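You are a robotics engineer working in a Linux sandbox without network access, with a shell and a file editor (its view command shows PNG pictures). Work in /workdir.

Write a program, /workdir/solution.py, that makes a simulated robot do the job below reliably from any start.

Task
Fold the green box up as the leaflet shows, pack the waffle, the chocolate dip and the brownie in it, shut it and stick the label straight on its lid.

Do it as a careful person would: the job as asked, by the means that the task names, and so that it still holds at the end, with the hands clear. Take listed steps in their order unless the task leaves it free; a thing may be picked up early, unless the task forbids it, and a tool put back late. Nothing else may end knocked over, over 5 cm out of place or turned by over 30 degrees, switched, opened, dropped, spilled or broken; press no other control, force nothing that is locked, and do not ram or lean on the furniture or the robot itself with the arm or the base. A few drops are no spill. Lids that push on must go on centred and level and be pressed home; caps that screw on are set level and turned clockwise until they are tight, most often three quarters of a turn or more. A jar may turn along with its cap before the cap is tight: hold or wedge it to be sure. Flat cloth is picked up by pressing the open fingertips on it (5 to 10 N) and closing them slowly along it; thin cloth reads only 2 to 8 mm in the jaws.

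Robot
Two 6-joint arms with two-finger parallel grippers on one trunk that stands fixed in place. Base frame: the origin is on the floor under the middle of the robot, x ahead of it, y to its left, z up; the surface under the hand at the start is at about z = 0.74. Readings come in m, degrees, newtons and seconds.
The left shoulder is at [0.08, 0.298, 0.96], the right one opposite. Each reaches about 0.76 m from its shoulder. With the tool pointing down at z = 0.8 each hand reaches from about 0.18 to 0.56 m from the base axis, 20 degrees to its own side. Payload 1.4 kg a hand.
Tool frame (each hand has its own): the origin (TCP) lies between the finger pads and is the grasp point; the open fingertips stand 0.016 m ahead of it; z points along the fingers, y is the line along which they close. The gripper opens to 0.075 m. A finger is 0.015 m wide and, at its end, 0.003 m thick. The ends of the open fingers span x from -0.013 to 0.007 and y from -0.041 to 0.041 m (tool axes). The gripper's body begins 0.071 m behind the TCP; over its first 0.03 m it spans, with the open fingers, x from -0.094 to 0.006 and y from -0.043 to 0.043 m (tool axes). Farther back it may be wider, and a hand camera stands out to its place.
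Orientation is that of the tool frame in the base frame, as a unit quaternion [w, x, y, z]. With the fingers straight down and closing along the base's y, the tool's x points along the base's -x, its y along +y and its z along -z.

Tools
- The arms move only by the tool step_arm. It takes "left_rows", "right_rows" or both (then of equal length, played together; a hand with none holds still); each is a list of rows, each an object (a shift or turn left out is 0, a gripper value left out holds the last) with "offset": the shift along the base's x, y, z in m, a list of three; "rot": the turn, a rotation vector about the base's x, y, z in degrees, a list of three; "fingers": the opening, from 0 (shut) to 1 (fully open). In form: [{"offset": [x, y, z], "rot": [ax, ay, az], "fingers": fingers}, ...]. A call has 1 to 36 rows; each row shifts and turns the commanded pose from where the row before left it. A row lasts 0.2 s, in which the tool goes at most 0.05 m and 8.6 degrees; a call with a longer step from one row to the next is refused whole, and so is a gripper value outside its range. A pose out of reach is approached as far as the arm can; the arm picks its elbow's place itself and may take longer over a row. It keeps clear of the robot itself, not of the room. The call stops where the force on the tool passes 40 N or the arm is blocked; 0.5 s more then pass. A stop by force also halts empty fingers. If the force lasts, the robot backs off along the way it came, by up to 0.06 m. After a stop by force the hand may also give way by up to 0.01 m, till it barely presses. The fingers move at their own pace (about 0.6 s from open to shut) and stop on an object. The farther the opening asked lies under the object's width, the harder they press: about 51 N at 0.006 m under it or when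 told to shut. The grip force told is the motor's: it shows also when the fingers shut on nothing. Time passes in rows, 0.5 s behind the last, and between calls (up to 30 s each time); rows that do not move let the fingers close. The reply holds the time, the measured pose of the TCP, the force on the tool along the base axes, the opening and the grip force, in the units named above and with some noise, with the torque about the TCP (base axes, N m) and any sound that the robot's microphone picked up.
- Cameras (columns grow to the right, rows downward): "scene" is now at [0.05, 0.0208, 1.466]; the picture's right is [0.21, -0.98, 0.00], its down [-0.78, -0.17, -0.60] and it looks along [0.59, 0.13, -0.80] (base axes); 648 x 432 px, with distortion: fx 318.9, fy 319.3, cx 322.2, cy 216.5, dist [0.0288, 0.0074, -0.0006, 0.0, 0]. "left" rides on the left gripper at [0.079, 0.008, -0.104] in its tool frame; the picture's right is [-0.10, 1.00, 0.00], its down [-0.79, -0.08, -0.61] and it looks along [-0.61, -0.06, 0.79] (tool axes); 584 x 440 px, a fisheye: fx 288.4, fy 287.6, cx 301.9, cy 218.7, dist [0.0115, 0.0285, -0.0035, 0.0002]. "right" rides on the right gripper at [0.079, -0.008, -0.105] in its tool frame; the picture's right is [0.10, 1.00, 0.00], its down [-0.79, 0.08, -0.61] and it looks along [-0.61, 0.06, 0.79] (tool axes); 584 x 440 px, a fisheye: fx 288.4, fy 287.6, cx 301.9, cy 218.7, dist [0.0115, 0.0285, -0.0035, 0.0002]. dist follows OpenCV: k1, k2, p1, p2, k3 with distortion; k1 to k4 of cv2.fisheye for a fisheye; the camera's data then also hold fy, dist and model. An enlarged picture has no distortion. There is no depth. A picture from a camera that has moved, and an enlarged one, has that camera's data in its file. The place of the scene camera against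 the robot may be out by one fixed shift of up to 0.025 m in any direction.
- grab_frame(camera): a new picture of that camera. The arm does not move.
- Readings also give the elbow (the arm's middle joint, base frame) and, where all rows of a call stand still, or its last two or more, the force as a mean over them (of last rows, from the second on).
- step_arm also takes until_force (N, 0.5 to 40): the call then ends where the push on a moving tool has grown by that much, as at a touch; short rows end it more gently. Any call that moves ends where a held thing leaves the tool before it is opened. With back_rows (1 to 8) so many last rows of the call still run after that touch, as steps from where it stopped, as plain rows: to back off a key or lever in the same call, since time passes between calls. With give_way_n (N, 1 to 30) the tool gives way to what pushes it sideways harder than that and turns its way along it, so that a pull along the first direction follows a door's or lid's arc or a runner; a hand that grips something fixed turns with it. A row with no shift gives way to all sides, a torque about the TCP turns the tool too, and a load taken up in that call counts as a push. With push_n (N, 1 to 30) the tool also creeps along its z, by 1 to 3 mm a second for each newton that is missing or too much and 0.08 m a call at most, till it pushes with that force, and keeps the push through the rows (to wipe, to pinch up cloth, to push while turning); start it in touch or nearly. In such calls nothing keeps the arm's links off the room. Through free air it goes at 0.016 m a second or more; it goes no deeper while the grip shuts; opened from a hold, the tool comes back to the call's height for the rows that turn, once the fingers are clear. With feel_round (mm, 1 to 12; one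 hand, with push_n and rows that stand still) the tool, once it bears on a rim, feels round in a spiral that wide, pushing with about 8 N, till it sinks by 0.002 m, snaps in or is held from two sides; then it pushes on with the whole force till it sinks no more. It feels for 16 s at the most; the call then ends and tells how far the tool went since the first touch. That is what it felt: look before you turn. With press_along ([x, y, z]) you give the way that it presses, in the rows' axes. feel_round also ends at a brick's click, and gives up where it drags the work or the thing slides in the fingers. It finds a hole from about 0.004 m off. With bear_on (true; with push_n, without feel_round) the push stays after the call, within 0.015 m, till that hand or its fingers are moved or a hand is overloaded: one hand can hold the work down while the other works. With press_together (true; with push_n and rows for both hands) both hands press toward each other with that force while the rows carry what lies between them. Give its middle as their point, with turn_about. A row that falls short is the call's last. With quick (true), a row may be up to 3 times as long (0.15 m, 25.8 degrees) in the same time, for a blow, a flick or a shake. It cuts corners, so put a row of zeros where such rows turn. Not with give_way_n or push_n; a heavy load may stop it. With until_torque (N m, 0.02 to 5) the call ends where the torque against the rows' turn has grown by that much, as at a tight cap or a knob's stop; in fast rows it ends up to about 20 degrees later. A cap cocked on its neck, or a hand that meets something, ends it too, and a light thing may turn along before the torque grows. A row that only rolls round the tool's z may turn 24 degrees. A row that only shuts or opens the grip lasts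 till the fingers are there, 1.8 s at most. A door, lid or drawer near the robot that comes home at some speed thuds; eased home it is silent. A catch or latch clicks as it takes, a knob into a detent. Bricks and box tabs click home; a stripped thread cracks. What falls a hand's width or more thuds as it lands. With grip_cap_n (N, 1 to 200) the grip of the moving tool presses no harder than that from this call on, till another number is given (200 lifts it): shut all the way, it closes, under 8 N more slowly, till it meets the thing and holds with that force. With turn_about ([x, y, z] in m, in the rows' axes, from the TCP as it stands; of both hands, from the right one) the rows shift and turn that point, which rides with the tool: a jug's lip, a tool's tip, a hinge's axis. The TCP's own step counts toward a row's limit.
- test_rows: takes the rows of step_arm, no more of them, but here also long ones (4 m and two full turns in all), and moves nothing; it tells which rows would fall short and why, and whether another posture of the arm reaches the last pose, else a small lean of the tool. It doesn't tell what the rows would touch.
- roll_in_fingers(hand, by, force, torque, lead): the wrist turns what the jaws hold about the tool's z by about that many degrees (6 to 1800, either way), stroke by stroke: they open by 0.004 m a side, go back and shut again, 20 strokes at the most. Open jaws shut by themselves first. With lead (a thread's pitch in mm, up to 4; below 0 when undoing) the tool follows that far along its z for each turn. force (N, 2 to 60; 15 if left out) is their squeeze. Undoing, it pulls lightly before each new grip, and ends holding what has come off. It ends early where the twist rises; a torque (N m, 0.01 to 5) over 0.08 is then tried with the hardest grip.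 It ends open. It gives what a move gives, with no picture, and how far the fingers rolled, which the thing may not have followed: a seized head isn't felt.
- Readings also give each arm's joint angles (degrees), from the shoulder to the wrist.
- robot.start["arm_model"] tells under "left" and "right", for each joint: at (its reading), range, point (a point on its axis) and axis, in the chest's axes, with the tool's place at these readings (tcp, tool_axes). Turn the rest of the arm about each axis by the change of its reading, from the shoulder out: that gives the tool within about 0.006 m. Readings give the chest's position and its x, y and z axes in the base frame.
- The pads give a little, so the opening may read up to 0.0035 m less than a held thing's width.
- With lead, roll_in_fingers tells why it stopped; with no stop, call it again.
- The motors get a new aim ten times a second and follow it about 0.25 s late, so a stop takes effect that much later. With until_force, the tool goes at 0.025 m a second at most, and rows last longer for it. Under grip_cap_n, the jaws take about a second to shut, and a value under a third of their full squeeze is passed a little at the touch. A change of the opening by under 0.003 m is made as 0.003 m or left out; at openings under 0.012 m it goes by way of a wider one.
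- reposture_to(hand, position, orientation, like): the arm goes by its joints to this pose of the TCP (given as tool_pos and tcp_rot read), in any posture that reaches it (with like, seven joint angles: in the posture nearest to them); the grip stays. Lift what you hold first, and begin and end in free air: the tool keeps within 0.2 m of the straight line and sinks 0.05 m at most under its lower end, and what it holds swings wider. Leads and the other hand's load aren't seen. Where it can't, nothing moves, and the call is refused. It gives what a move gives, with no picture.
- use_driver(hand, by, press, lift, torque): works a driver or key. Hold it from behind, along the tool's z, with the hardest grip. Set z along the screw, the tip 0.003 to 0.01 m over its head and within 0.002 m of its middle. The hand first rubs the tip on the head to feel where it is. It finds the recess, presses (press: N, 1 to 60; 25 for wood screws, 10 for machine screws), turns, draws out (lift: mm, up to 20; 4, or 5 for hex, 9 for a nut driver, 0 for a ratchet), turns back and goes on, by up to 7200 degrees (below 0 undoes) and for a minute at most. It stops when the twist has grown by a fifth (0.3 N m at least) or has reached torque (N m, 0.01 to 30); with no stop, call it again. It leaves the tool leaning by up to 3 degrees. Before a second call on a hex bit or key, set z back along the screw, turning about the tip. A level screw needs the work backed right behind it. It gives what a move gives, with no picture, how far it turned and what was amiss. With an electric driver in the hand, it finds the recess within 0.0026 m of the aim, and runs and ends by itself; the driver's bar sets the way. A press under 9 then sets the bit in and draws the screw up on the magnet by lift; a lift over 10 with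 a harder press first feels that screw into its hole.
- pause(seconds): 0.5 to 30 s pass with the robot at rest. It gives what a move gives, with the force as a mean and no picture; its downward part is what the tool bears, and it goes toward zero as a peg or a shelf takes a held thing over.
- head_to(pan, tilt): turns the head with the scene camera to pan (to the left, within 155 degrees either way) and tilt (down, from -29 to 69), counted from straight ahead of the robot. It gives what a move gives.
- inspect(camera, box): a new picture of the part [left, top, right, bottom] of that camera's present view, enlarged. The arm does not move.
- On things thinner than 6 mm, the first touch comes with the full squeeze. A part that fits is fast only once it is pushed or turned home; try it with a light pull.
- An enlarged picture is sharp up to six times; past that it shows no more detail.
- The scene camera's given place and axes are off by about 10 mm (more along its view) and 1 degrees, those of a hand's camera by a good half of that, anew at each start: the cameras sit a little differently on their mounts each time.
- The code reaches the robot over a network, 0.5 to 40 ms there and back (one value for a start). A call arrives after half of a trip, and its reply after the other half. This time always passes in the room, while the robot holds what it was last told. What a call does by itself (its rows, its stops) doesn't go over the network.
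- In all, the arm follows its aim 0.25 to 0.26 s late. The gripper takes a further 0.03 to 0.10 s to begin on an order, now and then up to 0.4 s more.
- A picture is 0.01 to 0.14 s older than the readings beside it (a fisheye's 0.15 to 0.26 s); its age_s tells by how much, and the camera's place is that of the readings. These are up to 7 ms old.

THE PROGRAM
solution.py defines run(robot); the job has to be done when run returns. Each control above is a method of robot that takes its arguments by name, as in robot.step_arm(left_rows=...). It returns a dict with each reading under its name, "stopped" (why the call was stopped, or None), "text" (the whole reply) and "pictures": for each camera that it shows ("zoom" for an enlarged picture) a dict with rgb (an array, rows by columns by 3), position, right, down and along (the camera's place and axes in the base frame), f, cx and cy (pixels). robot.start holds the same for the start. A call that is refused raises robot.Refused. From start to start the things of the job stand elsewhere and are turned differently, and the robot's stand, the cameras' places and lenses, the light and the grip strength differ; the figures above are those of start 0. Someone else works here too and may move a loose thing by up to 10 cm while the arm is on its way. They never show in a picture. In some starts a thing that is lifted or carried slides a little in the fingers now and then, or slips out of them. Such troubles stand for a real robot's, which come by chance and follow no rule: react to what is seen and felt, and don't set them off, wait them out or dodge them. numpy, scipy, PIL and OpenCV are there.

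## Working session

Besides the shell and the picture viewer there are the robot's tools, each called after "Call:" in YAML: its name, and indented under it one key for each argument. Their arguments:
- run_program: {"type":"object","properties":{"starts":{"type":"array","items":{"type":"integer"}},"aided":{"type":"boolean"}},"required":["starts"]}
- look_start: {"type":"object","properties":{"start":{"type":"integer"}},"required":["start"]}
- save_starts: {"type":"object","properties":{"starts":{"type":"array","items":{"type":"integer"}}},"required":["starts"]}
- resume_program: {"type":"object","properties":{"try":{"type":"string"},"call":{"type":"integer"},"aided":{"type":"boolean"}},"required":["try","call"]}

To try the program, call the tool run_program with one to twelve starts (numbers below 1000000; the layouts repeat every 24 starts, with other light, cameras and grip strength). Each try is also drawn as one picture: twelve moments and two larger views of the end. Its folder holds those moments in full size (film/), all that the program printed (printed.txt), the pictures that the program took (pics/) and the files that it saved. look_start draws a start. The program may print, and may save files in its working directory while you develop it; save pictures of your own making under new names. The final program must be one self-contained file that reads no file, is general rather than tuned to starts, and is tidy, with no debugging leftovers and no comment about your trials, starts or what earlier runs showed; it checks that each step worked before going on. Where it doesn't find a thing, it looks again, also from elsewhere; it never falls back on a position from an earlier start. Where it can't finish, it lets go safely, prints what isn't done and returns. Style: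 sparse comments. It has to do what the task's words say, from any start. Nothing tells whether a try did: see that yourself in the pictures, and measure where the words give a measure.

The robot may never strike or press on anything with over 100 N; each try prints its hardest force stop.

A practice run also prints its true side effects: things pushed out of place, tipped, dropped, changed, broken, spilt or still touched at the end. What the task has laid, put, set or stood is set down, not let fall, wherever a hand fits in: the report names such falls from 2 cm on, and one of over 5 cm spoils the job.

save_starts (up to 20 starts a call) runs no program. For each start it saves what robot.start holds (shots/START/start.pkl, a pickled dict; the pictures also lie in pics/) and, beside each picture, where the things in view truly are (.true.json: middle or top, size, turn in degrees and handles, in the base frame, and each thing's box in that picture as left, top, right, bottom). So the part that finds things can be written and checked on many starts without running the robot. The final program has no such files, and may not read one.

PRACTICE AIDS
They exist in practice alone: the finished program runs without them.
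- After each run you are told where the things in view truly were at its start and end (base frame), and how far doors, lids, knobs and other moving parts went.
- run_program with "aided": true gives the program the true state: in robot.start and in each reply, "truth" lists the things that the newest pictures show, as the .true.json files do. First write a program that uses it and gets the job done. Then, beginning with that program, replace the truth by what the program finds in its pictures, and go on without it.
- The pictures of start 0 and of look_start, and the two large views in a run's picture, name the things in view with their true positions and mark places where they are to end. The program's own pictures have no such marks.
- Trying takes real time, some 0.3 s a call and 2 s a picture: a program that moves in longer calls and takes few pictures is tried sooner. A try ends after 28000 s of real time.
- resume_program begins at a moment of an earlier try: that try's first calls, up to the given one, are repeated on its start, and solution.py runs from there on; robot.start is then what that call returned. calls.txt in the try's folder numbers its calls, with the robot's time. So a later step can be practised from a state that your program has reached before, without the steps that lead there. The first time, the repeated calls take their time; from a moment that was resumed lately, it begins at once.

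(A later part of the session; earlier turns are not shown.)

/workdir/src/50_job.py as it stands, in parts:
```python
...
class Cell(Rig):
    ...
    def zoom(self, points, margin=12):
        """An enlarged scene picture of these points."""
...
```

```bash
cd /workdir && ls && cat build.sh last.sh && wc -l src/* exp/*
```

```text
__pycache__
build.sh
exp
last.sh
pics
runs
shots
solution.py
src
start0
tmp
#!/bin/bash
# ./build.sh exp/x.py [checkpoint.pkl]
cd /workdir; (for f in src/*.py exp/dev.py $1; do cat $f; echo; echo; done
if [ -n "$2" ]; then python3 -c "
import base64,zlib,pickle,sys
b=open('$2','rb').read(); print('CK=%r'%base64.b64encode(zlib.compress(b)).decode()); print('resume at call',pickle.loads(b)[0],file=sys.stderr)"; fi) > solution.py; python3 -m py_compile solution.py && echo built
#!/bin/bash
cd /workdir; d=$(ls -td runs/*/ | head -1); echo $d; cut -c1-${1:-260} $d/log.txt; rm -f tmp/sheet*.jpg; cp $d/sheet*.jpg tmp/ 2>/dev/null
  125 src/00_head.py
  142 src/10_model.py
  187 src/20_arm.py
  127 src/30_calib.py
   99 src/50_job.py
   32 exp/calib.py
   64 exp/dev.py
   15 exp/e1.py
   18 exp/e2.py
   13 exp/e3.py
   26 exp/e4.py
  848 total
```

```bash
cd /workdir && cat src/00_head.py src/10_model.py src/20_arm.py
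```

```text
import numpy as np
import cv2
from scipy.ndimage import map_coordinates
from scipy.optimize import least_squares
from scipy.spatial.transform import Rotation

HANDS = ("left", "right")
TABLE = 0.74


# ---------------------------------------------------------------- geometry

def unit(v):
    v = np.asarray(v, float)
    return v / (np.linalg.norm(v) + 1e-12)


def expm(w):
    return cv2.Rodrigues(np.asarray(w, float))[0]


def logm(R):
    return Rotation.from_matrix(R).as_rotvec()


def rx(deg):
    return expm([np.radians(deg), 0, 0])


def ry(deg):
    return expm([0, np.radians(deg), 0])


def rz(deg):
    return expm([0, 0, np.radians(deg)])


def pose(p=(0, 0, 0), R=None):
    T = np.eye(4)
    T[:3, 3] = p
    if R is not None:
        T[:3, :3] = R
    return T


def inv(T):
    return pose(-T[:3, :3].T @ T[:3, 3], T[:3, :3].T)


def apply(T, P):
    return np.asarray(P, float) @ T[:3, :3].T + T[:3, 3]


def hinge(point, axis, rad):
    R = expm(np.asarray(axis, float) * rad)
    return pose(point - R @ point, R)


def blend(A, B, s):
    turn = logm(B[:3, :3] @ A[:3, :3].T)
    return pose(A[:3, 3] + s * (B[:3, 3] - A[:3, 3]), expm(s * turn) @ A[:3, :3])


def gap(A, B):
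    return np.linalg.norm(B[:3, 3] - A[:3, 3]), np.degrees(np.linalg.norm(logm(B[:3, :3] @ A[:3, :3].T)))


def wrap(deg):
    return (deg + 180.0) % 360.0 - 180.0


def read_pose(reply, hand):
    w, x, y, z = reply[hand + "_tcp_rot"]
    return pose(reply[hand + "_tool_pos"], Rotation.from_quat([x, y, z, w]).as_matrix())


DOWN = np.diag([-1.0, 1.0, -1.0])
REAL_JOINTS = [0, 1, 3, 4, 5, 6]


def read_joints(reply, hand):
    return np.radians(np.array(reply[hand + "_joint angles"], float)[REAL_JOINTS])


class Chain:
    """Kinematics of one arm, in the base frame."""

    def __init__(self, start, hand):
        m = start["arm_model"][hand]
        chest = pose(start["chest position"], np.array(start["chest axes"], float).T)
        self.zero = np.radians(np.array(m["at"], float)[REAL_JOINTS])
        self.low, self.high = np.radians(np.array(m["range"], float)[REAL_JOINTS]).T
        self.points = apply(chest, np.array(m["point"], float)[REAL_JOINTS])
        self.axes = np.array([chest[:3, :3] @ unit(a) for a in np.array(m["axis"], float)[REAL_JOINTS]])
        R = Rotation.from_matrix(np.array(m["tool_axes"], float).T).as_matrix()
        self.home = chest @ pose(m["tcp"], R)

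    def frames(self, q):
        T, points, axes = np.eye(4), np.zeros((6, 3)), np.zeros((6, 3))
        for i in range(6):
            points[i] = T[:3, :3] @ self.points[i] + T[:3, 3]
            axes[i] = T[:3, :3] @ self.axes[i]
            T = T @ hinge(self.points[i], self.axes[i], q[i] - self.zero[i])
        return T @ self.home, points, axes

    def fk(self, q):
        return self.frames(q)[0]

    def jacobian(self, q):
        T, points, axes = self.frames(q)
        return T, np.vstack([np.cross(axes, T[:3, 3] - points).T, axes.T])

    def ik(self, goal, q, margin=0.0):
        q = np.array(q, float)
        weight = np.array([1, 1, 1, 0.15, 0.15, 0.15])
        for _ in range(40):
            T, J = self.jacobian(q)
            e = np.r_[goal[:3, 3] - T[:3, 3], logm(goal[:3, :3] @ T[:3, :3].T)] * weight
            if np.abs(e).max() < 2e-5:
                break
            J = J * weight[:, None]
            dq = np.linalg.solve(J.T @ J + 2e-5 * np.eye(6), J.T @ e)
            dq *= min(1.0, 0.35 / (np.abs(dq).max() + 1e-9))
            q = np.clip(q + dq, self.low + margin, self.high - margin)
        return q, np.abs(e).max()
# ---------------------------------------------------------------- the box
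# Box frame: origin in the middle of its floor, x to its right, y toward the lid, z up.

def mirrored(points, sx=1, sy=1):
    return [(sx * x, sy * y) for x, y in points][::sx * sy]


def box_panels():
    """name: (parent, point on the crease, axis of folding, outline), in mm on the flat blank."""
    ear = [(100, 65), (152.5, 65), (156.3, 68.8), (156.3, 110.7), (131, 125), (100, 127)]
    wing = [(92.2, 132.7), (101.5, 133.7), (110.5, 137.5), (120.3, 144.3), (131.5, 155.5), (143, 171),
            (150.3, 182.5), (150.3, 221.5), (92.2, 242.5)]
    corner = [(87, 249.1), (87, 289), (85, 297.5), (79.5, 305.5), (73.5, 309.2), (65, 311)]
    notch = [(-11, -129.3), (-9.5, -123.6), (-5.5, -119.6), (0, -118.1), (5.5, -119.6), (9.5, -123.6), (11, -129.3)]

    def rect(x0, x1, y0, y1):
        return [(x0, y0), (x1, y0), (x1, y1), (x0, y1)]

    panels = {
        "floor": (None, (0, 0), (1, 0), rect(-103.3, 103.3, -61.6, 61.6)),
        "front": ("floor", (0, -61.6), (-1, 0), [(-100, -129.3)] + notch + [(100, -129.3), (100, -61.6), (-100, -61.6)]),
        "back": ("floor", (0, 61.6), (1, 0), rect(-100, 100, 61.6, 129.7)),
        "lid": ("back", (0, 129.7), (1, 0), rect(-92.2, 92.2, 129.7, 249.1)),
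        "tuck": ("lid", (0, 249.1), (1, 0), corner + mirrored(corner, -1)),
    }
    for s, side in ((-1, "L"), (1, "R")):
        axis = (0, -s)
        panels["fear" + side] = ("front", (100 * s, 0), axis, mirrored(ear, s, -1))
        panels["bear" + side] = ("back", (100 * s, 0), axis, mirrored(ear, s))
        panels["wing" + side] = ("lid", (92.2 * s, 0), axis, mirrored(wing, s))
        panels["outer" + side] = ("floor", (103.3 * s, 0), axis, mirrored(rect(103.3, 171.3, -62.7, 62.7), s))
        panels["top" + side] = ("outer" + side, (171.3 * s, 0), axis, mirrored(rect(171.3, 178.1, -58.2, 58.2), s))
        panels["inner" + side] = ("top" + side, (178.1 * s, 0), axis,
                                  mirrored([(178.1, -58.2), (242.5, -55.5), (242.5, 55.5), (178.1, 58.2)], s))
    return {name: (parent, np.array([*point, 0]) / 1000, np.array([*axis, 0.0]),
                   np.array([(x, y, 0) for x, y in outline]) / 1000)
            for name, (parent, point, axis, outline) in panels.items()}


PANELS = box_panels()
CREASES = [name for name in PANELS if name != "floor"]
CARD = 0.0016


def panel_poses(T, angles):
    poses = {}
    for name, (parent, point, axis, _) in PANELS.items():
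        poses[name] = T if parent is None else poses[parent] @ hinge(point, axis, np.radians(angles.get(name, 0.0)))
    return poses


def inside(outline, P):
    x, y = P[:, 0, None], P[:, 1, None]
    a, b = outline, np.roll(outline, -1, 0)
    dy = np.where(b[:, 1] == a[:, 1], 1e-12, b[:, 1] - a[:, 1])
    crossing = ((a[:, 1] > y) != (b[:, 1] > y)) & (x < a[:, 0] + (y - a[:, 1]) * (b[:, 0] - a[:, 0]) / dy)
    return crossing.sum(1) % 2 == 1


def edge_samples(step=0.005):
    """Points along every panel's outline: place, direction, panel, and whether it is a cut edge."""
    points, tangents, owners = [], [], []
    for k, (_, _, _, outline) in enumerate(PANELS.values()):
        for a, b in zip(outline, np.roll(outline, -1, 0)):
            n = int(round(np.linalg.norm(b - a) / step))
            for i in range(n):
                points.append(a + (b - a) * (i + 0.5) / n)
                tangents.append(unit(b - a))
                owners.append(k)
    points, tangents = np.array(points), np.array(tangents)
    outward = np.cross(tangents, [0, 0, 1.0])
    cut = ~np.any([inside(p[3], points + 0.001 * outward) for p in PANELS.values()], 0)
    open_edge = ~np.any([inside(p[3], points + 0.006 * outward) for p in PANELS.values()], 0)
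    return points, tangents, outward, np.array(owners), cut, open_edge


EDGE_POINT, EDGE_ALONG, EDGE_OUT, EDGE_OWNER, EDGE_CUT, EDGE_OPEN = edge_samples()


# ---------------------------------------------------------------- cameras

class View:
    """A picture with its camera; T maps camera axes (right, down, along) to the base frame."""

    def __init__(self, picture):
        self.rgb = np.asarray(picture["rgb"])
        R = np.array([picture["right"], picture["down"], picture["along"]], float).T
        self.T = pose(picture["position"], Rotation.from_matrix(R).as_matrix())
        self.f = np.array([picture["f"], picture.get("fy", picture["f"])], float)
        self.c = np.array([picture["cx"], picture["cy"]], float)
        self.model = picture.get("model")
        self.dist = np.array(picture.get("dist", np.zeros(5)), float)
        self.size = np.array(self.rgb.shape[1::-1])
        self.smooth = cv2.GaussianBlur(self.rgb.astype(np.float32), (0, 0), 0.7)
        r, g, b = np.moveaxis(self.smooth, -1, 0)
        self.light = (r + g + b) / 3
        self.green = g - (r + b) / 2
        self.greenness = np.minimum(g - r, 1.6 * (g - b)) / (g + 12)

    def project(self, P, T=None):
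        T = self.T if T is None else T
        d = (np.asarray(P, float) - T[:3, 3]) @ T[:3, :3]
        k = self.dist
        if self.model == "fisheye":
            r = np.hypot(d[..., 0], d[..., 1]) + 1e-12
            t = np.minimum(np.arctan2(r, d[..., 2]), 1.7)
            m = d[..., :2] * (t * (1 + t**2 * (k[0] + t**2 * (k[1] + t**2 * (k[2] + t**2 * k[3])))) / r)[..., None]
        else:
            m = d[..., :2] / np.maximum(d[..., 2:], 1e-3)
            if self.model:
                x, y = m[..., 0], m[..., 1]
                r2 = np.minimum(x * x + y * y, 3.0)
                s = 1 + r2 * (k[0] + r2 * (k[1] + r2 * k[4]))
                m = np.stack([x * s + 2 * k[2] * x * y + k[3] * (r2 + 2 * x * x),
                              y * s + k[2] * (r2 + 2 * y * y) + 2 * k[3] * x * y], -1)
        return m * self.f + self.c

    def rays(self, pixels):
        m = ((np.asarray(pixels, float) - self.c) / self.f).reshape(-1, 1, 2)
        if self.model == "fisheye":
            m = cv2.fisheye.undistortPoints(m, np.eye(3), self.dist[:4])
        elif self.model:
            m = cv2.undistortPoints(m, np.eye(3), self.dist)
        d = np.c_[m.reshape(-1, 2), np.ones(len(m))] @ self.T[:3, :3].T
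        return d / np.linalg.norm(d, axis=1, keepdims=True)

    def on_plane(self, pixels, z):
        d = self.rays(pixels)
        return self.T[:3, 3] + d * ((z - self.T[2, 3]) / np.minimum(d[:, 2], -1e-3))[:, None]

    def within(self, pixels, border=3):
        ok = np.all((pixels > border) & (pixels < self.size - 1 - border), -1)
        if self.model == "fisheye":
            ok &= np.linalg.norm((pixels - self.c) / self.f, axis=-1) < 1.02
        return ok

    def sample(self, layer, pixels):
        return map_coordinates(layer, [pixels[..., 1], pixels[..., 0]], order=1, mode="nearest")


def nudge(T, x):
    return pose(T[:3, 3] + x[:3], expm(x[3:6]) @ T[:3, :3])
# ---------------------------------------------------------------- arms

class Trouble(Exception):
    pass


FRICTION = np.radians([0.15, 1.1, 0.85, 0.6, 0.65, 0.55])
PLAY = np.radians([-0.12, -0.06, 0.02, -0.05, -0.14, -0.2])
SAG = np.radians([0.0, 0.04, 0.05, 0.5, 0.1, 0.04])


class Arm:
    """One arm: what it was told, where its motors are, and where the tool then truly is."""

    def __init__(self, start, hand):
        self.hand = hand
        self.side = -1 if hand == "left" else 1
        self.chain = Chain(start, hand)
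        self.told = read_pose(start, hand)
        self.q = read_joints(start, hand)
        self.aim = self.q.copy()
        self.way = np.zeros(6)
        self.trim = np.zeros(6)
        self.offsets = np.zeros(6)
        self.base = np.eye(4)
        self.mount = inv(self.told) @ View(start["pictures"][hand]).T
        self.goal = self.true_pose(self.q)
        self.fingers = 1.0
        self.read(start)

    def read(self, reply):
        self.q = self.chain.ik(read_pose(reply, self.hand), read_joints(reply, self.hand))[0]
        self.force = np.array(reply[self.hand + "_wrist_force"], float)
        self.width = reply[self.hand + "_grip_width"]

    def gravity(self, q):
        T, P, A = self.chain.frames(q)
        links = [((P[1] + P[2]) / 2, 1.5), ((P[2] + P[3]) / 2, 1.0), ((P[3] + P[4]) / 2, 0.45),
                 ((P[4] + P[5]) / 2, 0.4), (apply(T, [-0.04, 0, -0.09]), 0.75)]
        places = np.array([p for p, _ in links])
        weights = 9.81 * np.array([m for _, m in links])
        torque = np.zeros(6)
        for i in range(1, 6):
            lever = weights[i - 1:] @ (places[i - 1:] - P[i])
            torque[i] = A[i, 1] * lever[0] - A[i, 0] * lever[1]
        return torque

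    def flex(self, q, way):
        return SAG * self.gravity(q) + PLAY * way

    def true_pose(self, q):
        return self.base @ self.chain.fk(q + self.offsets + self.flex(q, self.way))

    @property
    def T(self):
        return self.true_pose(self.q)

    def solve(self, T, q):
        """Motor angles that put the tool at T, and by how much they miss it."""
        goal = inv(self.base) @ T
        for _ in range(2):
            shift = self.offsets + SAG * self.gravity(q)
            q, miss = self.chain.ik(goal, q + shift, -0.06)
            q = q - shift
        over = np.maximum(self.chain.low + 0.02 - q, q - self.chain.high + 0.02).max()
        return np.clip(q, self.chain.low, self.chain.high), max(miss, 0.15 * over)

    def command(self):
        return self.chain.fk(np.clip(self.aim + (FRICTION - PLAY) * self.way + self.trim, self.chain.low, self.chain.high))

    def step_to(self, T, ease=2.0):
        q = self.solve(T, self.aim)[0]
        self.way = np.clip(self.way + np.clip((q - self.aim) / np.radians(0.1), -ease, ease), -1, 1)
        self.trim *= np.exp(-np.abs(q - self.aim) / np.radians(8))
        self.aim, self.goal = q, T
        return self.command()

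    def correct(self):
        """Shift the command so that joints stuck short of their aim get there."""
        error = self.aim - PLAY * self.way - self.q
        off = np.abs(error) > np.radians([0.08, 0.08, 0.08, 0.2, 0.2, 0.4])
        turning = off & (error * self.way < 0.5 * np.abs(error))
        self.trim = np.clip(self.trim + np.where(off, error, 0) * np.where(turning, 0.0, 1.0), -0.03, 0.03)
        self.trim = np.where(turning, 0.5 * self.trim - 0.15 * FRICTION * np.sign(error), self.trim)
        self.way = np.where(off, np.sign(error), self.way)
        return self.command()

    def reaches(self, poses, q=None):
        q = self.aim if q is None else q
        for T in poses:
            q, miss = self.solve(T, q)
            if miss > 0.001:
                return None
        return q


def line(A, B, step=0.03, turn=6.0):
    d, a = gap(A, B)
    n = int(max(1, np.ceil(d / step), np.ceil(a / turn)))
    return [blend(A, B, (i + 1) / n) for i in range(n)]


def through(A, poses, step=0.03, turn=6.0):
    path = []
    for B in poses:
        path += line(A, B, step, turn)
        A = B
    return path


def shifted(T, d):
    return pose(T[:3, 3] + d, T[:3, :3])


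def raised(T, dz):
    return shifted(T, [0, 0, dz])


class Rig:
    """The robot: plays paths of true tool poses on either or both arms."""

    def __init__(self, robot):
        self.robot = robot
        self.left, self.right = self.arms = [Arm(robot.start, hand) for hand in HANDS]
        self.reply = robot.start
        self.heard = ""

    def other(self, arm):
        return self.right if arm is self.left else self.left

    def take(self, reply):
        self.reply = reply
        self.heard += " ".join(row for row in reply["text"].splitlines() if "click" in row or "thud" in row)
        for arm in self.arms:
            arm.read(reply)

    def send(self, commands, **options):
        """commands: {arm: [(commanded pose, fingers), ...]}, all equally long."""
        rows = {arm: [] for arm in commands}
        for k in range(len(next(iter(commands.values())))):
            gaps = [gap(arm.told, c[k][0]) for arm, c in commands.items()]
            n = int(max(max(1, np.ceil(d / 0.049), np.ceil(a / 8.4)) for d, a in gaps))
            for arm, c in commands.items():
                T, fingers = c[k]
                row = {"offset": ((T[:3, 3] - arm.told[:3, 3]) / n).tolist(),
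                       "rot": (np.degrees(logm(T[:3, :3] @ arm.told[:3, :3].T)) / n).tolist()}
                if fingers is not None:
                    row["fingers"] = arm.fingers = float(fingers)
                rows[arm] += [row] * n
                arm.told = T
        for i in range(0, len(next(iter(rows.values()))), 36):
            self.take(self.robot.step_arm(**{arm.hand + "_rows": r[i:i + 36] for arm, r in rows.items()}, **options))
            if self.reply["stopped"]:
                for arm in commands:
                    arm.told, arm.aim, arm.goal = read_pose(self.reply, arm.hand), arm.q.copy(), arm.T
                    arm.way, arm.trim = np.zeros(6), np.zeros(6)
                return False
        return True

    def play(self, paths, fingers=None, ease=2.0, **options):
        """paths: {arm: [true poses]}, one pose a row; the shorter one waits at its end."""
        n = max(len(p) for p in paths.values())
        commands = {}
        for arm, path in paths.items():
            f = fingers.get(arm) if isinstance(fingers, dict) else fingers
            steps = [arm.step_to(T, ease) for T in path] or [arm.told]
            steps += [steps[-1]] * (n - len(steps))
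            commands[arm] = list(zip(steps, f if np.ndim(f) else [f] * n))
        return self.send(commands, **options)

    def settle(self, arms, tolerance=0.001, tries=4):
        for _ in range(tries):
            late = [arm for arm in arms if gap(arm.T, arm.goal)[0] > tolerance]
            if not late:
                break
            self.send({arm: [(arm.correct(), None)] * 2 for arm in late})

    def go(self, goals, fingers=None, step=0.035, turn=6.5, tolerance=None, **options):
        """goals: {arm: pose or list of poses}, joined by straight lines."""
        paths = {arm: through(arm.goal, g if isinstance(g, list) else [g], step, turn) for arm, g in goals.items()}
        done = self.play(paths, fingers, **options)
        if done and tolerance:
            self.settle(list(goals), tolerance)
        return done

    def grip(self, arm, fingers, **options):
        return self.send({arm: [(arm.told, fingers)] * 3}, **options)
```

```bash
cd /workdir && cat src/30_calib.py src/50_job.py exp/dev.py exp/e4.py
```

```text
# ---------------------------------------------------------------- finding the blank, calibrating

def find_blank(view):
    """Rough pose of the flat blank, and how well its outline matches."""
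    cell = 0.005
    xs, ys = np.arange(-0.2, 1.15, cell), np.arange(-0.85, 0.85, cell)
    grid = np.stack([*np.meshgrid(xs, ys), np.full((len(ys), len(xs)), TABLE)], -1)
    pixels = view.project(grid)
    green = ((view.sample(view.greenness, pixels) > 0.17) & view.within(pixels)).astype(np.float32)
    half, best = 66, (-1, None)
    for yaw in range(0, 360, 4):
        shape = np.zeros((2 * half + 1,) * 2, np.uint8)
        for _, _, _, outline in PANELS.values():
            cv2.fillPoly(shape, [np.round((outline @ rz(yaw).T)[:, :2] / cell + half).astype(np.int32)], 1)
        rim = cv2.dilate(shape, np.ones((9, 9), np.uint8)) - shape
        score = cv2.matchTemplate(green, shape.astype(np.float32) - rim, cv2.TM_CCORR) / shape.sum()
        row, col = np.unravel_index(score.argmax(), score.shape)
        if score[row, col] > best[0]:
            best = score[row, col], pose([xs[col + half], ys[row + half], TABLE + CARD], rz(yaw))
    return best[1], best[0]


def outline_points(view, T, B, reach):
    """Where the blank's outline shows in the picture, near where it is expected."""
    P = apply(B, EDGE_POINT[EDGE_OPEN])
    p = view.project(P, T)
    along = view.project(P + 1e-3 * EDGE_ALONG[EDGE_OPEN] @ B[:3, :3].T, T) - p
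    outward = view.project(P + 1e-3 * EDGE_OUT[EDGE_OPEN] @ B[:3, :3].T, T) - p
    n = np.c_[-along[:, 1], along[:, 0]] / (np.linalg.norm(along, axis=1, keepdims=True) + 1e-9)
    n *= np.sign(np.sum(n * outward, 1))[:, None]
    s = np.arange(-reach - 3, reach + 3.01, 0.5)
    scan = p[:, None] + n[:, None] * s[None, :, None]
    green, hue, light = (view.sample(layer, scan) for layer in (view.green, view.greenness, view.light))
    fall = green[:, 4:-8] - green[:, 8:-4]
    onto_table = (hue[:, :-12] > 0.15) & (hue[:, 12:] < 0.12) & (light[:, 12:] > 0.75 * light[:, :-12])
    i = np.argmax(fall * onto_table, 1)
    k = np.arange(len(P))
    good = (fall[k, i] > 5) & onto_table[k, i] & view.within(p, 6) & (i > 0) & (i < fall.shape[1] - 1)
    i = np.clip(i, 1, fall.shape[1] - 2)
    a, b, c = fall[k, i - 1], fall[k, i], fall[k, i + 1]
    offset = s[6:-6][i] + 0.5 * np.clip(0.5 * (a - c) / np.minimum(a - 2 * b + c, -1e-6), -1, 1)
    return EDGE_POINT[EDGE_OPEN][good], (p + n * offset[:, None])[good], n[good]


def camera_from_blank(view, B, reaches=(30, 20, 10, 5, 3, 2)):
    """The camera's pose in the blank's frame, or None."""
    T = view.T
    for reach in reaches:
        P, seen, n = outline_points(view, T, B, reach)
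        if len(P) < 60:
            return None
        P = apply(B, P)
        fit = least_squares(lambda x: np.r_[np.sum((view.project(P, nudge(T, x)) - seen) * n, 1), x * reach * 4],
                            np.zeros(6), loss="cauchy", f_scale=max(0.5, reach / 5), x_scale=[1, 1, 1, 4, 4, 4])
        T = nudge(T, fit.x)
    return inv(B) @ T if len(P) > 120 and np.median(np.abs(fit.fun)) < 0.35 else None


TIP_SEEN = np.array([[0.0042, -0.0393, 0.016], [0.0042, 0.0393, 0.016]])


def fingertips(views, mount):
    """The two open fingertips' pixels in a hand camera."""
    light = np.median([v.light for v in views], 0)
    tips = []
    for guess in views[0].project(TIP_SEEN, mount):
        x, y = np.round(guess).astype(int)
        patch = cv2.resize(light[y - 28:y + 29, x - 28:x + 29], None, fx=4, fy=4, interpolation=cv2.INTER_CUBIC)
        dark = (patch < (np.percentile(patch, 3) + np.percentile(patch, 60)) / 2).astype(np.uint8)
        count, labels, stats, _ = cv2.connectedComponentsWithStats(dark)
        if count < 2:
            return None
        rows, cols = np.nonzero(labels == 1 + stats[1:, cv2.CC_STAT_AREA].argmax())
        if rows.min() < 4:
            return None
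        tips.append((np.array([cols[rows < rows.min() + 6].mean(), rows.min() - 0.5]) + 0.5) / 4 - 0.5 + [x - 28, y - 28])
    return np.array(tips)


def calibrate(arms, sights, tips, scene_in_blank, scene_given, B):
    """Fit both arms' joint offsets, bases and camera mounts, and the blank's place, to the sights of the blank."""
    flex = {arm: [arm.flex(q, way) for q, way, _, _ in sights[arm]] for arm in arms}

    def unpack(x):
        blank = pose(B[:3, 3] + [x[0], x[1], 0], expm([0, 0, x[2]]) @ B[:3, :3])
        parts = []
        for arm, y in zip(arms, x[3:].reshape(2, 18)):
            shoulder = pose(arm.chain.points[1])
            parts.append((y[:6], nudge(shoulder, y[6:12]) @ inv(shoulder), nudge(arm.mount, y[12:]), y))
        return blank, parts

    def difference(A, C):
        return np.r_[(A[:3, 3] - C[:3, 3]) * 1000, logm(A[:3, :3] @ C[:3, :3].T) * 180]

    def residuals(x):
        blank, parts = unpack(x)
        r = [difference(blank @ scene_in_blank, scene_given) * [0.05, 0.05, 0.05, 0.2, 0.2, 0.2]]
        for arm, (offsets, base, mount, y) in zip(arms, parts):
            for (q, _, seen, _), bend in zip(sights[arm], flex[arm]):
                r.append(difference(base @ arm.chain.fk(q + offsets + bend) @ mount, blank @ seen))
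            if tips[arm] is not None:
                r.append((sights[arm][0][3].project(TIP_SEEN, mount) - tips[arm]).ravel())
            r.append(y * np.repeat([30, 30, 120, 60, 70, 70], 3))
        return np.concatenate(r)

    fit = least_squares(residuals, np.zeros(39), loss="soft_l1", x_scale=0.01)
    blank, parts = unpack(fit.x)
    for arm, (offsets, base, mount, _) in zip(arms, parts):
        arm.offsets, arm.base, arm.mount = offsets, base, mount
        arm.goal = arm.true_pose(arm.aim)
    return blank, fit


def slid(B, x):
    return pose(B[:3, 3] + [x[0], x[1], 0], expm([0, 0, x[2]]) @ B[:3, :3])


def fit_flat(view, B, reaches=(20, 10, 5, 3)):
    """The flat blank's place on the table, refined from its outline; None if it isn't there."""
    for reach in reaches:
        P, seen, n = outline_points(view, view.T, B, reach)
        if len(P) < 60:
            return None
        fit = least_squares(lambda x: np.sum((view.project(apply(slid(B, x), P)) - seen) * n, 1),
                            np.zeros(3), loss="cauchy", f_scale=max(0.5, reach / 5), x_scale=[1, 1, 5])
        B = slid(B, fit.x)
    return B if np.median(np.abs(fit.fun)) < 1.0 else None
# ---------------------------------------------------------------- the job

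TIP = np.array([0.0, 0.0, 0.016])


def tool(tip, along, camera):
    """Tool pose with the fingertips at tip, the fingers along `along` and the camera's side toward `camera`."""
    z = unit(along)
    x = unit(np.asarray(camera, float) - z * np.dot(camera, z))
    R = np.array([x, np.cross(z, x), z]).T
    return pose(np.asarray(tip, float) - R @ TIP, R)


def mm(*values):
    return np.array(values, float) / 1000


class Cell(Rig):
    """The robot with its cameras."""

    def __init__(self, robot):
        super().__init__(robot)
        self.scene_fix = np.eye(4)
        self.B = None
        self.angles = {}

    def rest_pose(self, arm):
        return pose([0.24, -0.47 * arm.side, 0.99], rz(-25 * arm.side) @ DOWN)

    def park(self, arms=None, fingers=None):
        goals = {}
        for arm in arms or self.arms:
            up = raised(arm.goal, max(0.0, 0.95 - arm.goal[2, 3]))
            goals[arm] = [up, self.rest_pose(arm)]
        self.go(goals, fingers, step=0.045, turn=7.5)

    def scene(self):
        view = View(self.robot.grab_frame(camera="scene")["pictures"]["scene"])
        view.T = self.scene_fix @ view.T
        return view

    def zoom(self, points, margin=12):
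        """An enlarged scene picture of these points."""
        pixels = self.wide.project(points)
        low = np.maximum(pixels.min(0) - margin, 0)
        high = np.minimum(pixels.max(0) + margin, self.wide.size - 1)
        view = View(self.robot.inspect(camera="scene", box=[int(v) for v in (*low, *high)])["pictures"]["zoom"])
        view.T = self.scene_fix @ view.T
        return view

    def hand_view(self, arm):
        view = View(self.robot.grab_frame(camera=arm.hand)["pictures"][arm.hand])
        view.T = arm.T @ arm.mount
        return view

    def sight_poses(self, arm, B):
        """Varied poses from which the hand's camera sees the blank."""
        rng = np.random.default_rng(3)
        middle = apply(B, mm(0, 50, 0))
        poses = []
        for roll in (-75, -50, -25, 0, 0, 25, 50, 75, 95):
            for _ in range(300):
                R = (rx(arm.side * rng.uniform(-5, 50)) @ ry(rng.uniform(-40, 15))
                     @ rz(arm.side * (roll + rng.uniform(-12, 12))) @ DOWN)
                T = pose([rng.uniform(0.28, 0.48), -arm.side * rng.uniform(-0.06, 0.2), rng.uniform(0.865, 0.90)], R)
                eye = T @ arm.mount
                look = eye[:3, 2]
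                spot = eye[:3, 3] + look * (TABLE - eye[2, 3]) / min(look[2], -0.01)
                if (look[2] < -0.55 and eye[2, 3] > 0.9 and np.linalg.norm(spot - middle) < 0.15
                        and arm.reaches(line(poses[-1] if poses else self.rest_pose(arm), T, 0.1, 25)) is not None):
                    poses.append(T)
                    break
        return poses

    def calibrate(self):
        self.robot.head_to(pan=0, tilt=57)
        self.park(fingers=1.0)
        self.scene_fix = np.eye(4)
        self.wide = self.scene()
        given = self.wide.T
        B, match = find_blank(self.wide)
        scene_in_blank = camera_from_blank(self.wide, B)
        if scene_in_blank is None:
            raise Trouble("the flat box was not found")
        sights, tips = {}, {}
        for arm in self.arms:
            sights[arm] = []
            for T in self.sight_poses(arm, B):
                self.play({arm: line(arm.goal, T, 0.045, 7.5) + [T]})
                view = self.hand_view(arm)
                seen = camera_from_blank(view, B)
                if seen is not None:
                    sights[arm].append((arm.q.copy(), arm.way.copy(), seen, view))
            self.park([arm])
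            tips[arm] = fingertips([s[3] for s in sights[arm]], arm.mount)
        self.B, fit = calibrate(self.arms, sights, tips, scene_in_blank, given, B)
        self.scene_fix = self.B @ scene_in_blank @ inv(given)
        self.wide.T = self.scene_fix @ given
        note("calibrated", [len(s) for s in sights.values()], [t is not None for t in tips.values()], np.median(np.abs(fit.fun)))
import pickle, base64, os, traceback, time, zlib
np.set_printoptions(linewidth=200, suppress=True, precision=1)
LOG = open('log.txt', 'w')
def note(*a):
    print('[%d]' % Dev.n, *[np.round(x, 2) if isinstance(x, (float, np.floating, np.ndarray)) else x for x in a], file=LOG, flush=True)
class Dev:
    n = 0
    moves = []
    truth = {}
    def __init__(self, robot): self.r = robot; self.start = robot.start; self.Refused = robot.Refused
    def __getattr__(self, name):
        def call(**k):
            Dev.n += 1
            r = getattr(self.r, name)(**k)
            if r.get('stopped'): note('STOPPED', r['stopped'])
            extra = [l for l in r['text'].splitlines() if not l.startswith(('t:', 'left_', 'right_', 'chest', 'head pan', 'left joints', 'right joints'))]
            if name == 'step_arm' and extra: note('TEXT', extra)
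            if 'truth' in r: Dev.truth = {t['name'].replace('green box ', ''): t for t in r['truth']}
            return r
        return call
def ckpt(job, name):
    r = job.robot; job.robot = None; job.reply = None
    w = job.wide; keep = {k: w.__dict__.pop(k) for k in ('rgb', 'smooth', 'light', 'green', 'greenness') if k in w.__dict__}
    d = dict(job.__dict__); d['arms'] = [dict(a.__dict__, chain=a.chain.__dict__) for a in job.arms]; d.pop('left'); d.pop('right'); d['wide'] = dict(w.__dict__)
    pickle.dump((Dev.n, d), open('ck_%s.pkl' % name, 'wb')); job.robot = r; w.__dict__.update(keep)
    note('CKPT', name, 'call', Dev.n)
def restore(cls, robot, blob):
    Dev.n, d = pickle.loads(blob)
    job = cls.__new__(cls); job.__dict__.update(d); job.robot = robot
    def mk(c, dd):
        o = c.__new__(c); o.__dict__.update(dd); return o
    job.arms = [mk(Arm, dict(a, chain=mk(Chain, a['chain']))) for a in d['arms']]; job.left, job.right = job.arms; job.wide = mk(View, d['wide'])
    return job
SHORT = {'front wall': 'F', 'back wall': 'B', 'lid': 'lid', 'tuck flap': 'tuck'}
for s_ in ('left', 'right'):
    for a_, b_ in (('front ear', 'fe'), ('back ear', 'be'), ('outer wall', 'o'), ('wall top', 't'), ('inner wall', 'i'), ('lid wing', 'w')): SHORT[s_ + ' ' + a_] = b_ + s_[0].upper()
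def truth_line():
    t = Dev.truth
    if 'green box' not in t: return ''
    b = t['green box']
    return 'box %s %.0f tilt %s | ' % (b['centre'], b['yaw'], b['tilt']) + ' '.join('%s=%.0f' % (SHORT[k], t[k]['now']) for k in SHORT if k in t and abs(t[k]['now'])>0.5)
def arm_line(job, arms=None):
    return ' '.join('%s tip %s err %s F %s w%.0f' % (a.hand[0], np.round(apply(inv(job.B) @ a.T, TIP) * 1000, 1), np.round(job.B[:3, :3].T @ (apply(a.T, TIP) - apply(a.goal, TIP)) * 1000, 1), np.round(job.B[:3, :3].T @ a.force), a.width * 1000) for a in arms or job.arms)
SNAPS = []
def snap(job, name, pts=None, cam=None, arms=None):
    if cam: v = job.hand_view(cam)
    else: v = job.zoom(apply(job.B, (np.array([[-200, -130, 0], [200, -130, 0], [-200, 150, 150], [200, 150, 150]]) if pts is None else np.array(pts)) / 1000))
    im = cv2.resize(v.rgb[:, :, ::-1], (648, 436)); im = (255 * (im / 255.) ** 0.7).astype(np.uint8)
    cv2.putText(im, name, (5, 20), 0, 0.7, (0, 255, 255), 2); SNAPS.append(im)
    note(name, truth_line(), arm_line(job, arms))
    return v
def sheet():
    for k in range(0, len(SNAPS), 9):
        ims = SNAPS[k:k + 9]; ims = ims + [np.zeros_like(ims[0])] * (-len(ims) % 3)
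        g = np.vstack([np.hstack(ims[i:i + 3]) for i in range(0, len(ims), 3)])
        cv2.imwrite('sheet%d.jpg' % (k // 9), cv2.resize(g, None, fx=0.8, fy=0.8, interpolation=cv2.INTER_AREA))
def run(robot):
    robot = Dev(robot); cls = globals().get('Job', Cell)
    try:
        job = restore(cls, robot, zlib.decompress(base64.b64decode(CK))) if 'CK' in globals() else cls(robot)
        experiment(job)
    except Exception:
        note(traceback.format_exc())
    sheet(); pickle.dump(Dev.moves, open('moves.pkl', 'wb'))
def experiment(j):
    L,R=j.arms; B=j.B
    box=[[-170,-160,0],[170,-160,0],[-170,60,120],[170,60,120]]
    j.go({R:raised(R.goal,0.04)})
    H=B@tool(mm(40,40,20),[-1.1,-0.5,-1],[0,-1,0])
    j.go({R:[H]},0.0,tolerance=0.002); j.go({R:raised(H,-0.036)},step=0.01)
    j.go({L:j.rest_pose(L)}); j.B=B=fit_flat(j.scene(),B)
    def G(v,z,t=5):
        T=tool(mm(-25,v,z),[0.15,np.sin(np.radians(t)),-np.cos(np.radians(t))],[-1,0,0])
        return B@T@pose([0,0.0375*np.sign(T[1,1]),0])
    def A(a,r,t=5): a=np.radians(a); return G(-61.6-r*np.cos(a),r*np.sin(a),t)
    def at(): return np.round((apply(inv(B)@L.T,TIP)-apply(inv(B)@G(0,0),TIP))*1000,1)
    j.go({L:[G(-133,70),G(-133,6)]},1.0,tolerance=0.001); note(at())
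    j.go({L:G(-133,-3)},step=0.002); note(at(),L.force); z0=at()[2]
    j.go({L:G(-113,z0-1)},step=0.002,ease=0.25); note(at(),L.force)
    for k in range(5):
        j.go({L:G(-113,z0-1+2*(k+1))},step=0.0006,ease=0.15); note(k,at(),L.force,truth_line())
    j.go({L:[A(20,55),A(30,55),A(45,55)]},step=0.003,ease=0.3); snap(j,'45',box,arms=[L]); note(at())
    if Dev.truth['front wall']['now']<10: return
    j.go({L:[A(60,50),A(75,48),A(90,48)]},step=0.005); snap(j,'90',box,arms=[L])
    j.go({L:[G(-140,30)]},step=0.01); snap(j,'rel',box,arms=[L]); j.robot.pause(seconds=10); j.scene(); note(truth_line())
    for amax in (110,130,150):
        j.go({L:[G(-135,20)]+[A(a,48) for a in range(45,amax,10)]+[A(amax,48)]},step=0.012); snap(j,str(amax),box,arms=[L])
        j.go({L:[A(a,50) for a in range(amax,80,-15)]+[G(-135,20)]},step=0.012); j.scene(); note('rel',truth_line()); j.robot.pause(seconds=10); j.scene(); note('10s',truth_line())
    snap(j,'end',box,arms=[L])
    j.robot.pause(seconds=30); j.robot.pause(seconds=30); j.scene(); note('70s',truth_line())
```

View /workdir/start0/pics/000_scene.png

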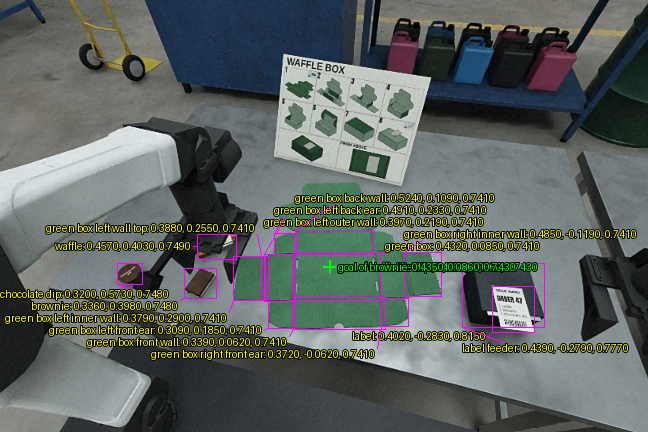

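```bash
cd /workdir && ls runs runs/013_start0 runs/013_start0/film tmp start0/pics; python3 -c "
import json
d=json.load(open('shots/0/'+sorted(__import__('os').listdir('shots/0'))[0])) if False else None
import glob
f=glob.glob('shots/0/**/*scene*.true.json',recursive=True); print(f)
for t in json.load(open(f[0])): print(t)
" | cut -c1-420
```

```text
runs:
003_start0
004_start0
005_start0
005_start5
006_start0
007_start0
008_start0
009_start0
010_start0
011_start0
012_start0
013_start0

runs/013_start0:
calls.txt
film
film.png
log.txt
moves.pkl
pics
printed.txt
sheet0.jpg
solution.py

runs/013_start0/film:
00_85s.png
01_90s.png
02_90s.png
03_95s.png
04_96s.png
05_96s.png
06_102s.png
07_102s.png
08_109s.png
09_116s.png
10_116s.png
11_119s.png

start0/pics:
000_left.json
000_left.png
000_right.json
000_right.png
000_scene.json
000_scene.png

tmp:
a.jpg
a.png
b.png
cal1.py
cal2.py
cal3.py
cal4.py
geo.py
ov0.jpg
ov1.jpg
rect.png
rect.py
sheet0.jpg
['shots/0/pics/000_scene.true.json']
time_s
things
```

```bash
cd /workdir && python3 -c "
import json
d=json.load(open('shots/0/pics/000_scene.true.json'))
for t in d['things']: print(t)
" | cut -c1-520; ls runs/003_start0/pics runs/004_start0/pics | head -40; cat runs/013_start0/printed.txt | head
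```

```text
{'name': 'green box', 'centre': [0.432, 0.085, 0.741], 'size': [0.206, 0.123, 0.003], 'yaw': -76.0, 'tilt': 0, 'foot_top_z': [0.74, 0.743], 'box': [293, 252, 381, 300]}
{'name': 'waffle', 'centre': [0.457, 0.403, 0.749], 'size': [0.12, 0.056, 0.018], 'yaw': 129.0, 'tilt': 0, 'foot_top_z': [0.74, 0.758], 'box': [197, 234, 236, 259]}
{'name': 'green box inside', 'top': [0.435, 0.086, 0.743], 'size': [0.162, 0.096], 'yaw': -76.0}
{'name': 'chocolate dip', 'centre': [0.32, 0.573, 0.748], 'size': [0.052, 0.052, 0.017], 'yaw': -28.0, 'tilt': 0, 'foot_top_z': [0.74, 0.757], 'box': [117, 263, 142, 284]}
{'name': 'brownie', 'centre': [0.336, 0.398, 0.748], 'size': [0.065, 0.045, 0.016], 'yaw': 170.0, 'tilt': 0, 'foot_top_z': [0.74, 0.756], 'box': [184, 268, 216, 298]}
{'name': 'label', 'centre': [0.402, -0.283, 0.815], 'size': [0.06, 0.09, 0.0], 'yaw': -84.0, 'tilt': 0, 'foot_top_z': [0.814, 0.816], 'box': [492, 286, 534, 332]}
{'name': 'label feeder', 'centre': [0.439, -0.279, 0.777], 'size': [0.12, 0.118, 0.075], 'yaw': -84.0, 'tilt': 0, 'foot_top_z': [0.74, 0.815], 'box': [462, 263, 544, 327]}
{'name': 'green box left inner wall', 'centre': [0.379, 0.29, 0.741], 'handles': [[0.372, 0.315, 0.741]], 'moves': 'turns', 'axis': [0.97, 0.25, 0.0], 'pivot': [0.387, 0.258, 0.741], 'now': 0.0, 'shut_open': [90.0, 0.0], 'box': [233, 256, 265, 300]}
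{'name': 'green box left front ear', 'centre': [0.309, 0.185, 0.741], 'handles': [[0.307, 0.208, 0.741]], 'moves': 'turns', 'axis': [0.97, 0.25, 0.0], 'pivot': [0.313, 0.158, 0.741], 'now': -0.0, 'shut_open': [90.0, 0.0], 'box': [268, 301, 295, 328]}
{'name': 'green box left wall top', 'centre': [0.388, 0.255, 0.741], 'moves': 'turns', 'axis': [0.97, 0.25, 0.0], 'pivot': [0.389, 0.251, 0.741], 'now': 0.0, 'shut_open': [90.0, 0.0], 'box': [261, 256, 268, 299]}
{'name': 'green box left outer wall', 'centre': [0.397, 0.219, 0.741], 'moves': 'turns', 'axis': [0.97, 0.25, 0.0], 'pivot': [0.406, 0.185, 0.741], 'now': 0.0, 'shut_open': [90.0, 0.0], 'box': [264, 254, 295, 301]}
{'name': 'green box left back ear', 'centre': [0.491, 0.233, 0.741], 'handles': [[0.482, 0.253, 0.741]], 'moves': 'turns', 'axis': [0.97, 0.25, 0.0], 'pivot': [0.5, 0.206, 0.741], 'now': 0.0, 'shut_open': [90.0, 0.0], 'box': [274, 233, 296, 254]}
{'name': 'green box front wall', 'centre': [0.339, 0.062, 0.741], 'moves': 'turns', 'axis': [-0.25, 0.97, 0.0], 'pivot': [0.372, 0.07, 0.741], 'now': 0.0, 'shut_open': [90.0, 0.0], 'box': [293, 297, 385, 329]}
{'name': 'green box right inner wall', 'centre': [0.485, -0.119, 0.741], 'handles': [[0.491, -0.144, 0.741]], 'moves': 'turns', 'axis': [-0.97, -0.25, 0.0], 'pivot': [0.476, -0.087, 0.741], 'now': 0.0, 'shut_open': [90.0, 0.0], 'box': [404, 252, 441, 296]}
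{'name': 'green box back wall', 'centre': [0.524, 0.109, 0.741], 'moves': 'turns', 'axis': [0.25, -0.97, 0.0], 'pivot': [0.491, 0.101, 0.741], 'now': -0.0, 'shut_open': [90.0, 0.0], 'box': [295, 230, 373, 254]}
{'name': 'green box right front ear', 'centre': [0.372, -0.062, 0.741], 'handles': [[0.382, -0.082, 0.741]], 'moves': 'turns', 'axis': [-0.97, -0.25, 0.0], 'pivot': [0.363, -0.035, 0.741], 'now': -0.0, 'shut_open': [90.0, 0.0], 'box': [381, 298, 408, 326]}
runs/003_start0/pics:
000_left.json
000_left.png
000_right.json
000_right.png
000_scene.json
000_scene.png
001_zoom.json
001_zoom.png
002_zoom.json
002_zoom.png
003_zoom.json
003_zoom.png
004_zoom.json
004_zoom.png
005_zoom.json
005_zoom.png
006_zoom.json
006_zoom.png
007_zoom.json
007_zoom.png
008_zoom.json
008_zoom.png
009_zoom.json
009_zoom.png
010_zoom.json
010_zoom.png

runs/004_start0/pics:
000_left.json
000_left.png
000_right.json
000_right.png
000_scene.json
000_scene.png
005_zoom.json
005_zoom.png
006_right.json
006_right.png
009_zoom.json
```

```bash
cd /workdir && python3 -c "
import cv2,glob
fs=sorted(glob.glob('runs/003_start0/pics/0*zoom.png'))
print(len(fs),[cv2.imread(f).shape for f in fs])
ims=[cv2.resize(cv2.imread(f),(400,300)) for f in fs]
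import numpy as np
while len(ims)%4: ims.append(ims[0]*0)
cv2.imwrite('tmp/a.jpg',np.vstack([np.hstack(ims[i:i+4]) for i in range(0,len(ims),4)]))
"
```

```text
10 [(436, 648, 3), (436, 648, 3), (436, 648, 3), (436, 648, 3), (436, 648, 3), (436, 648, 3), (436, 648, 3), (436, 648, 3), (436, 648, 3), (436, 648, 3)]
```

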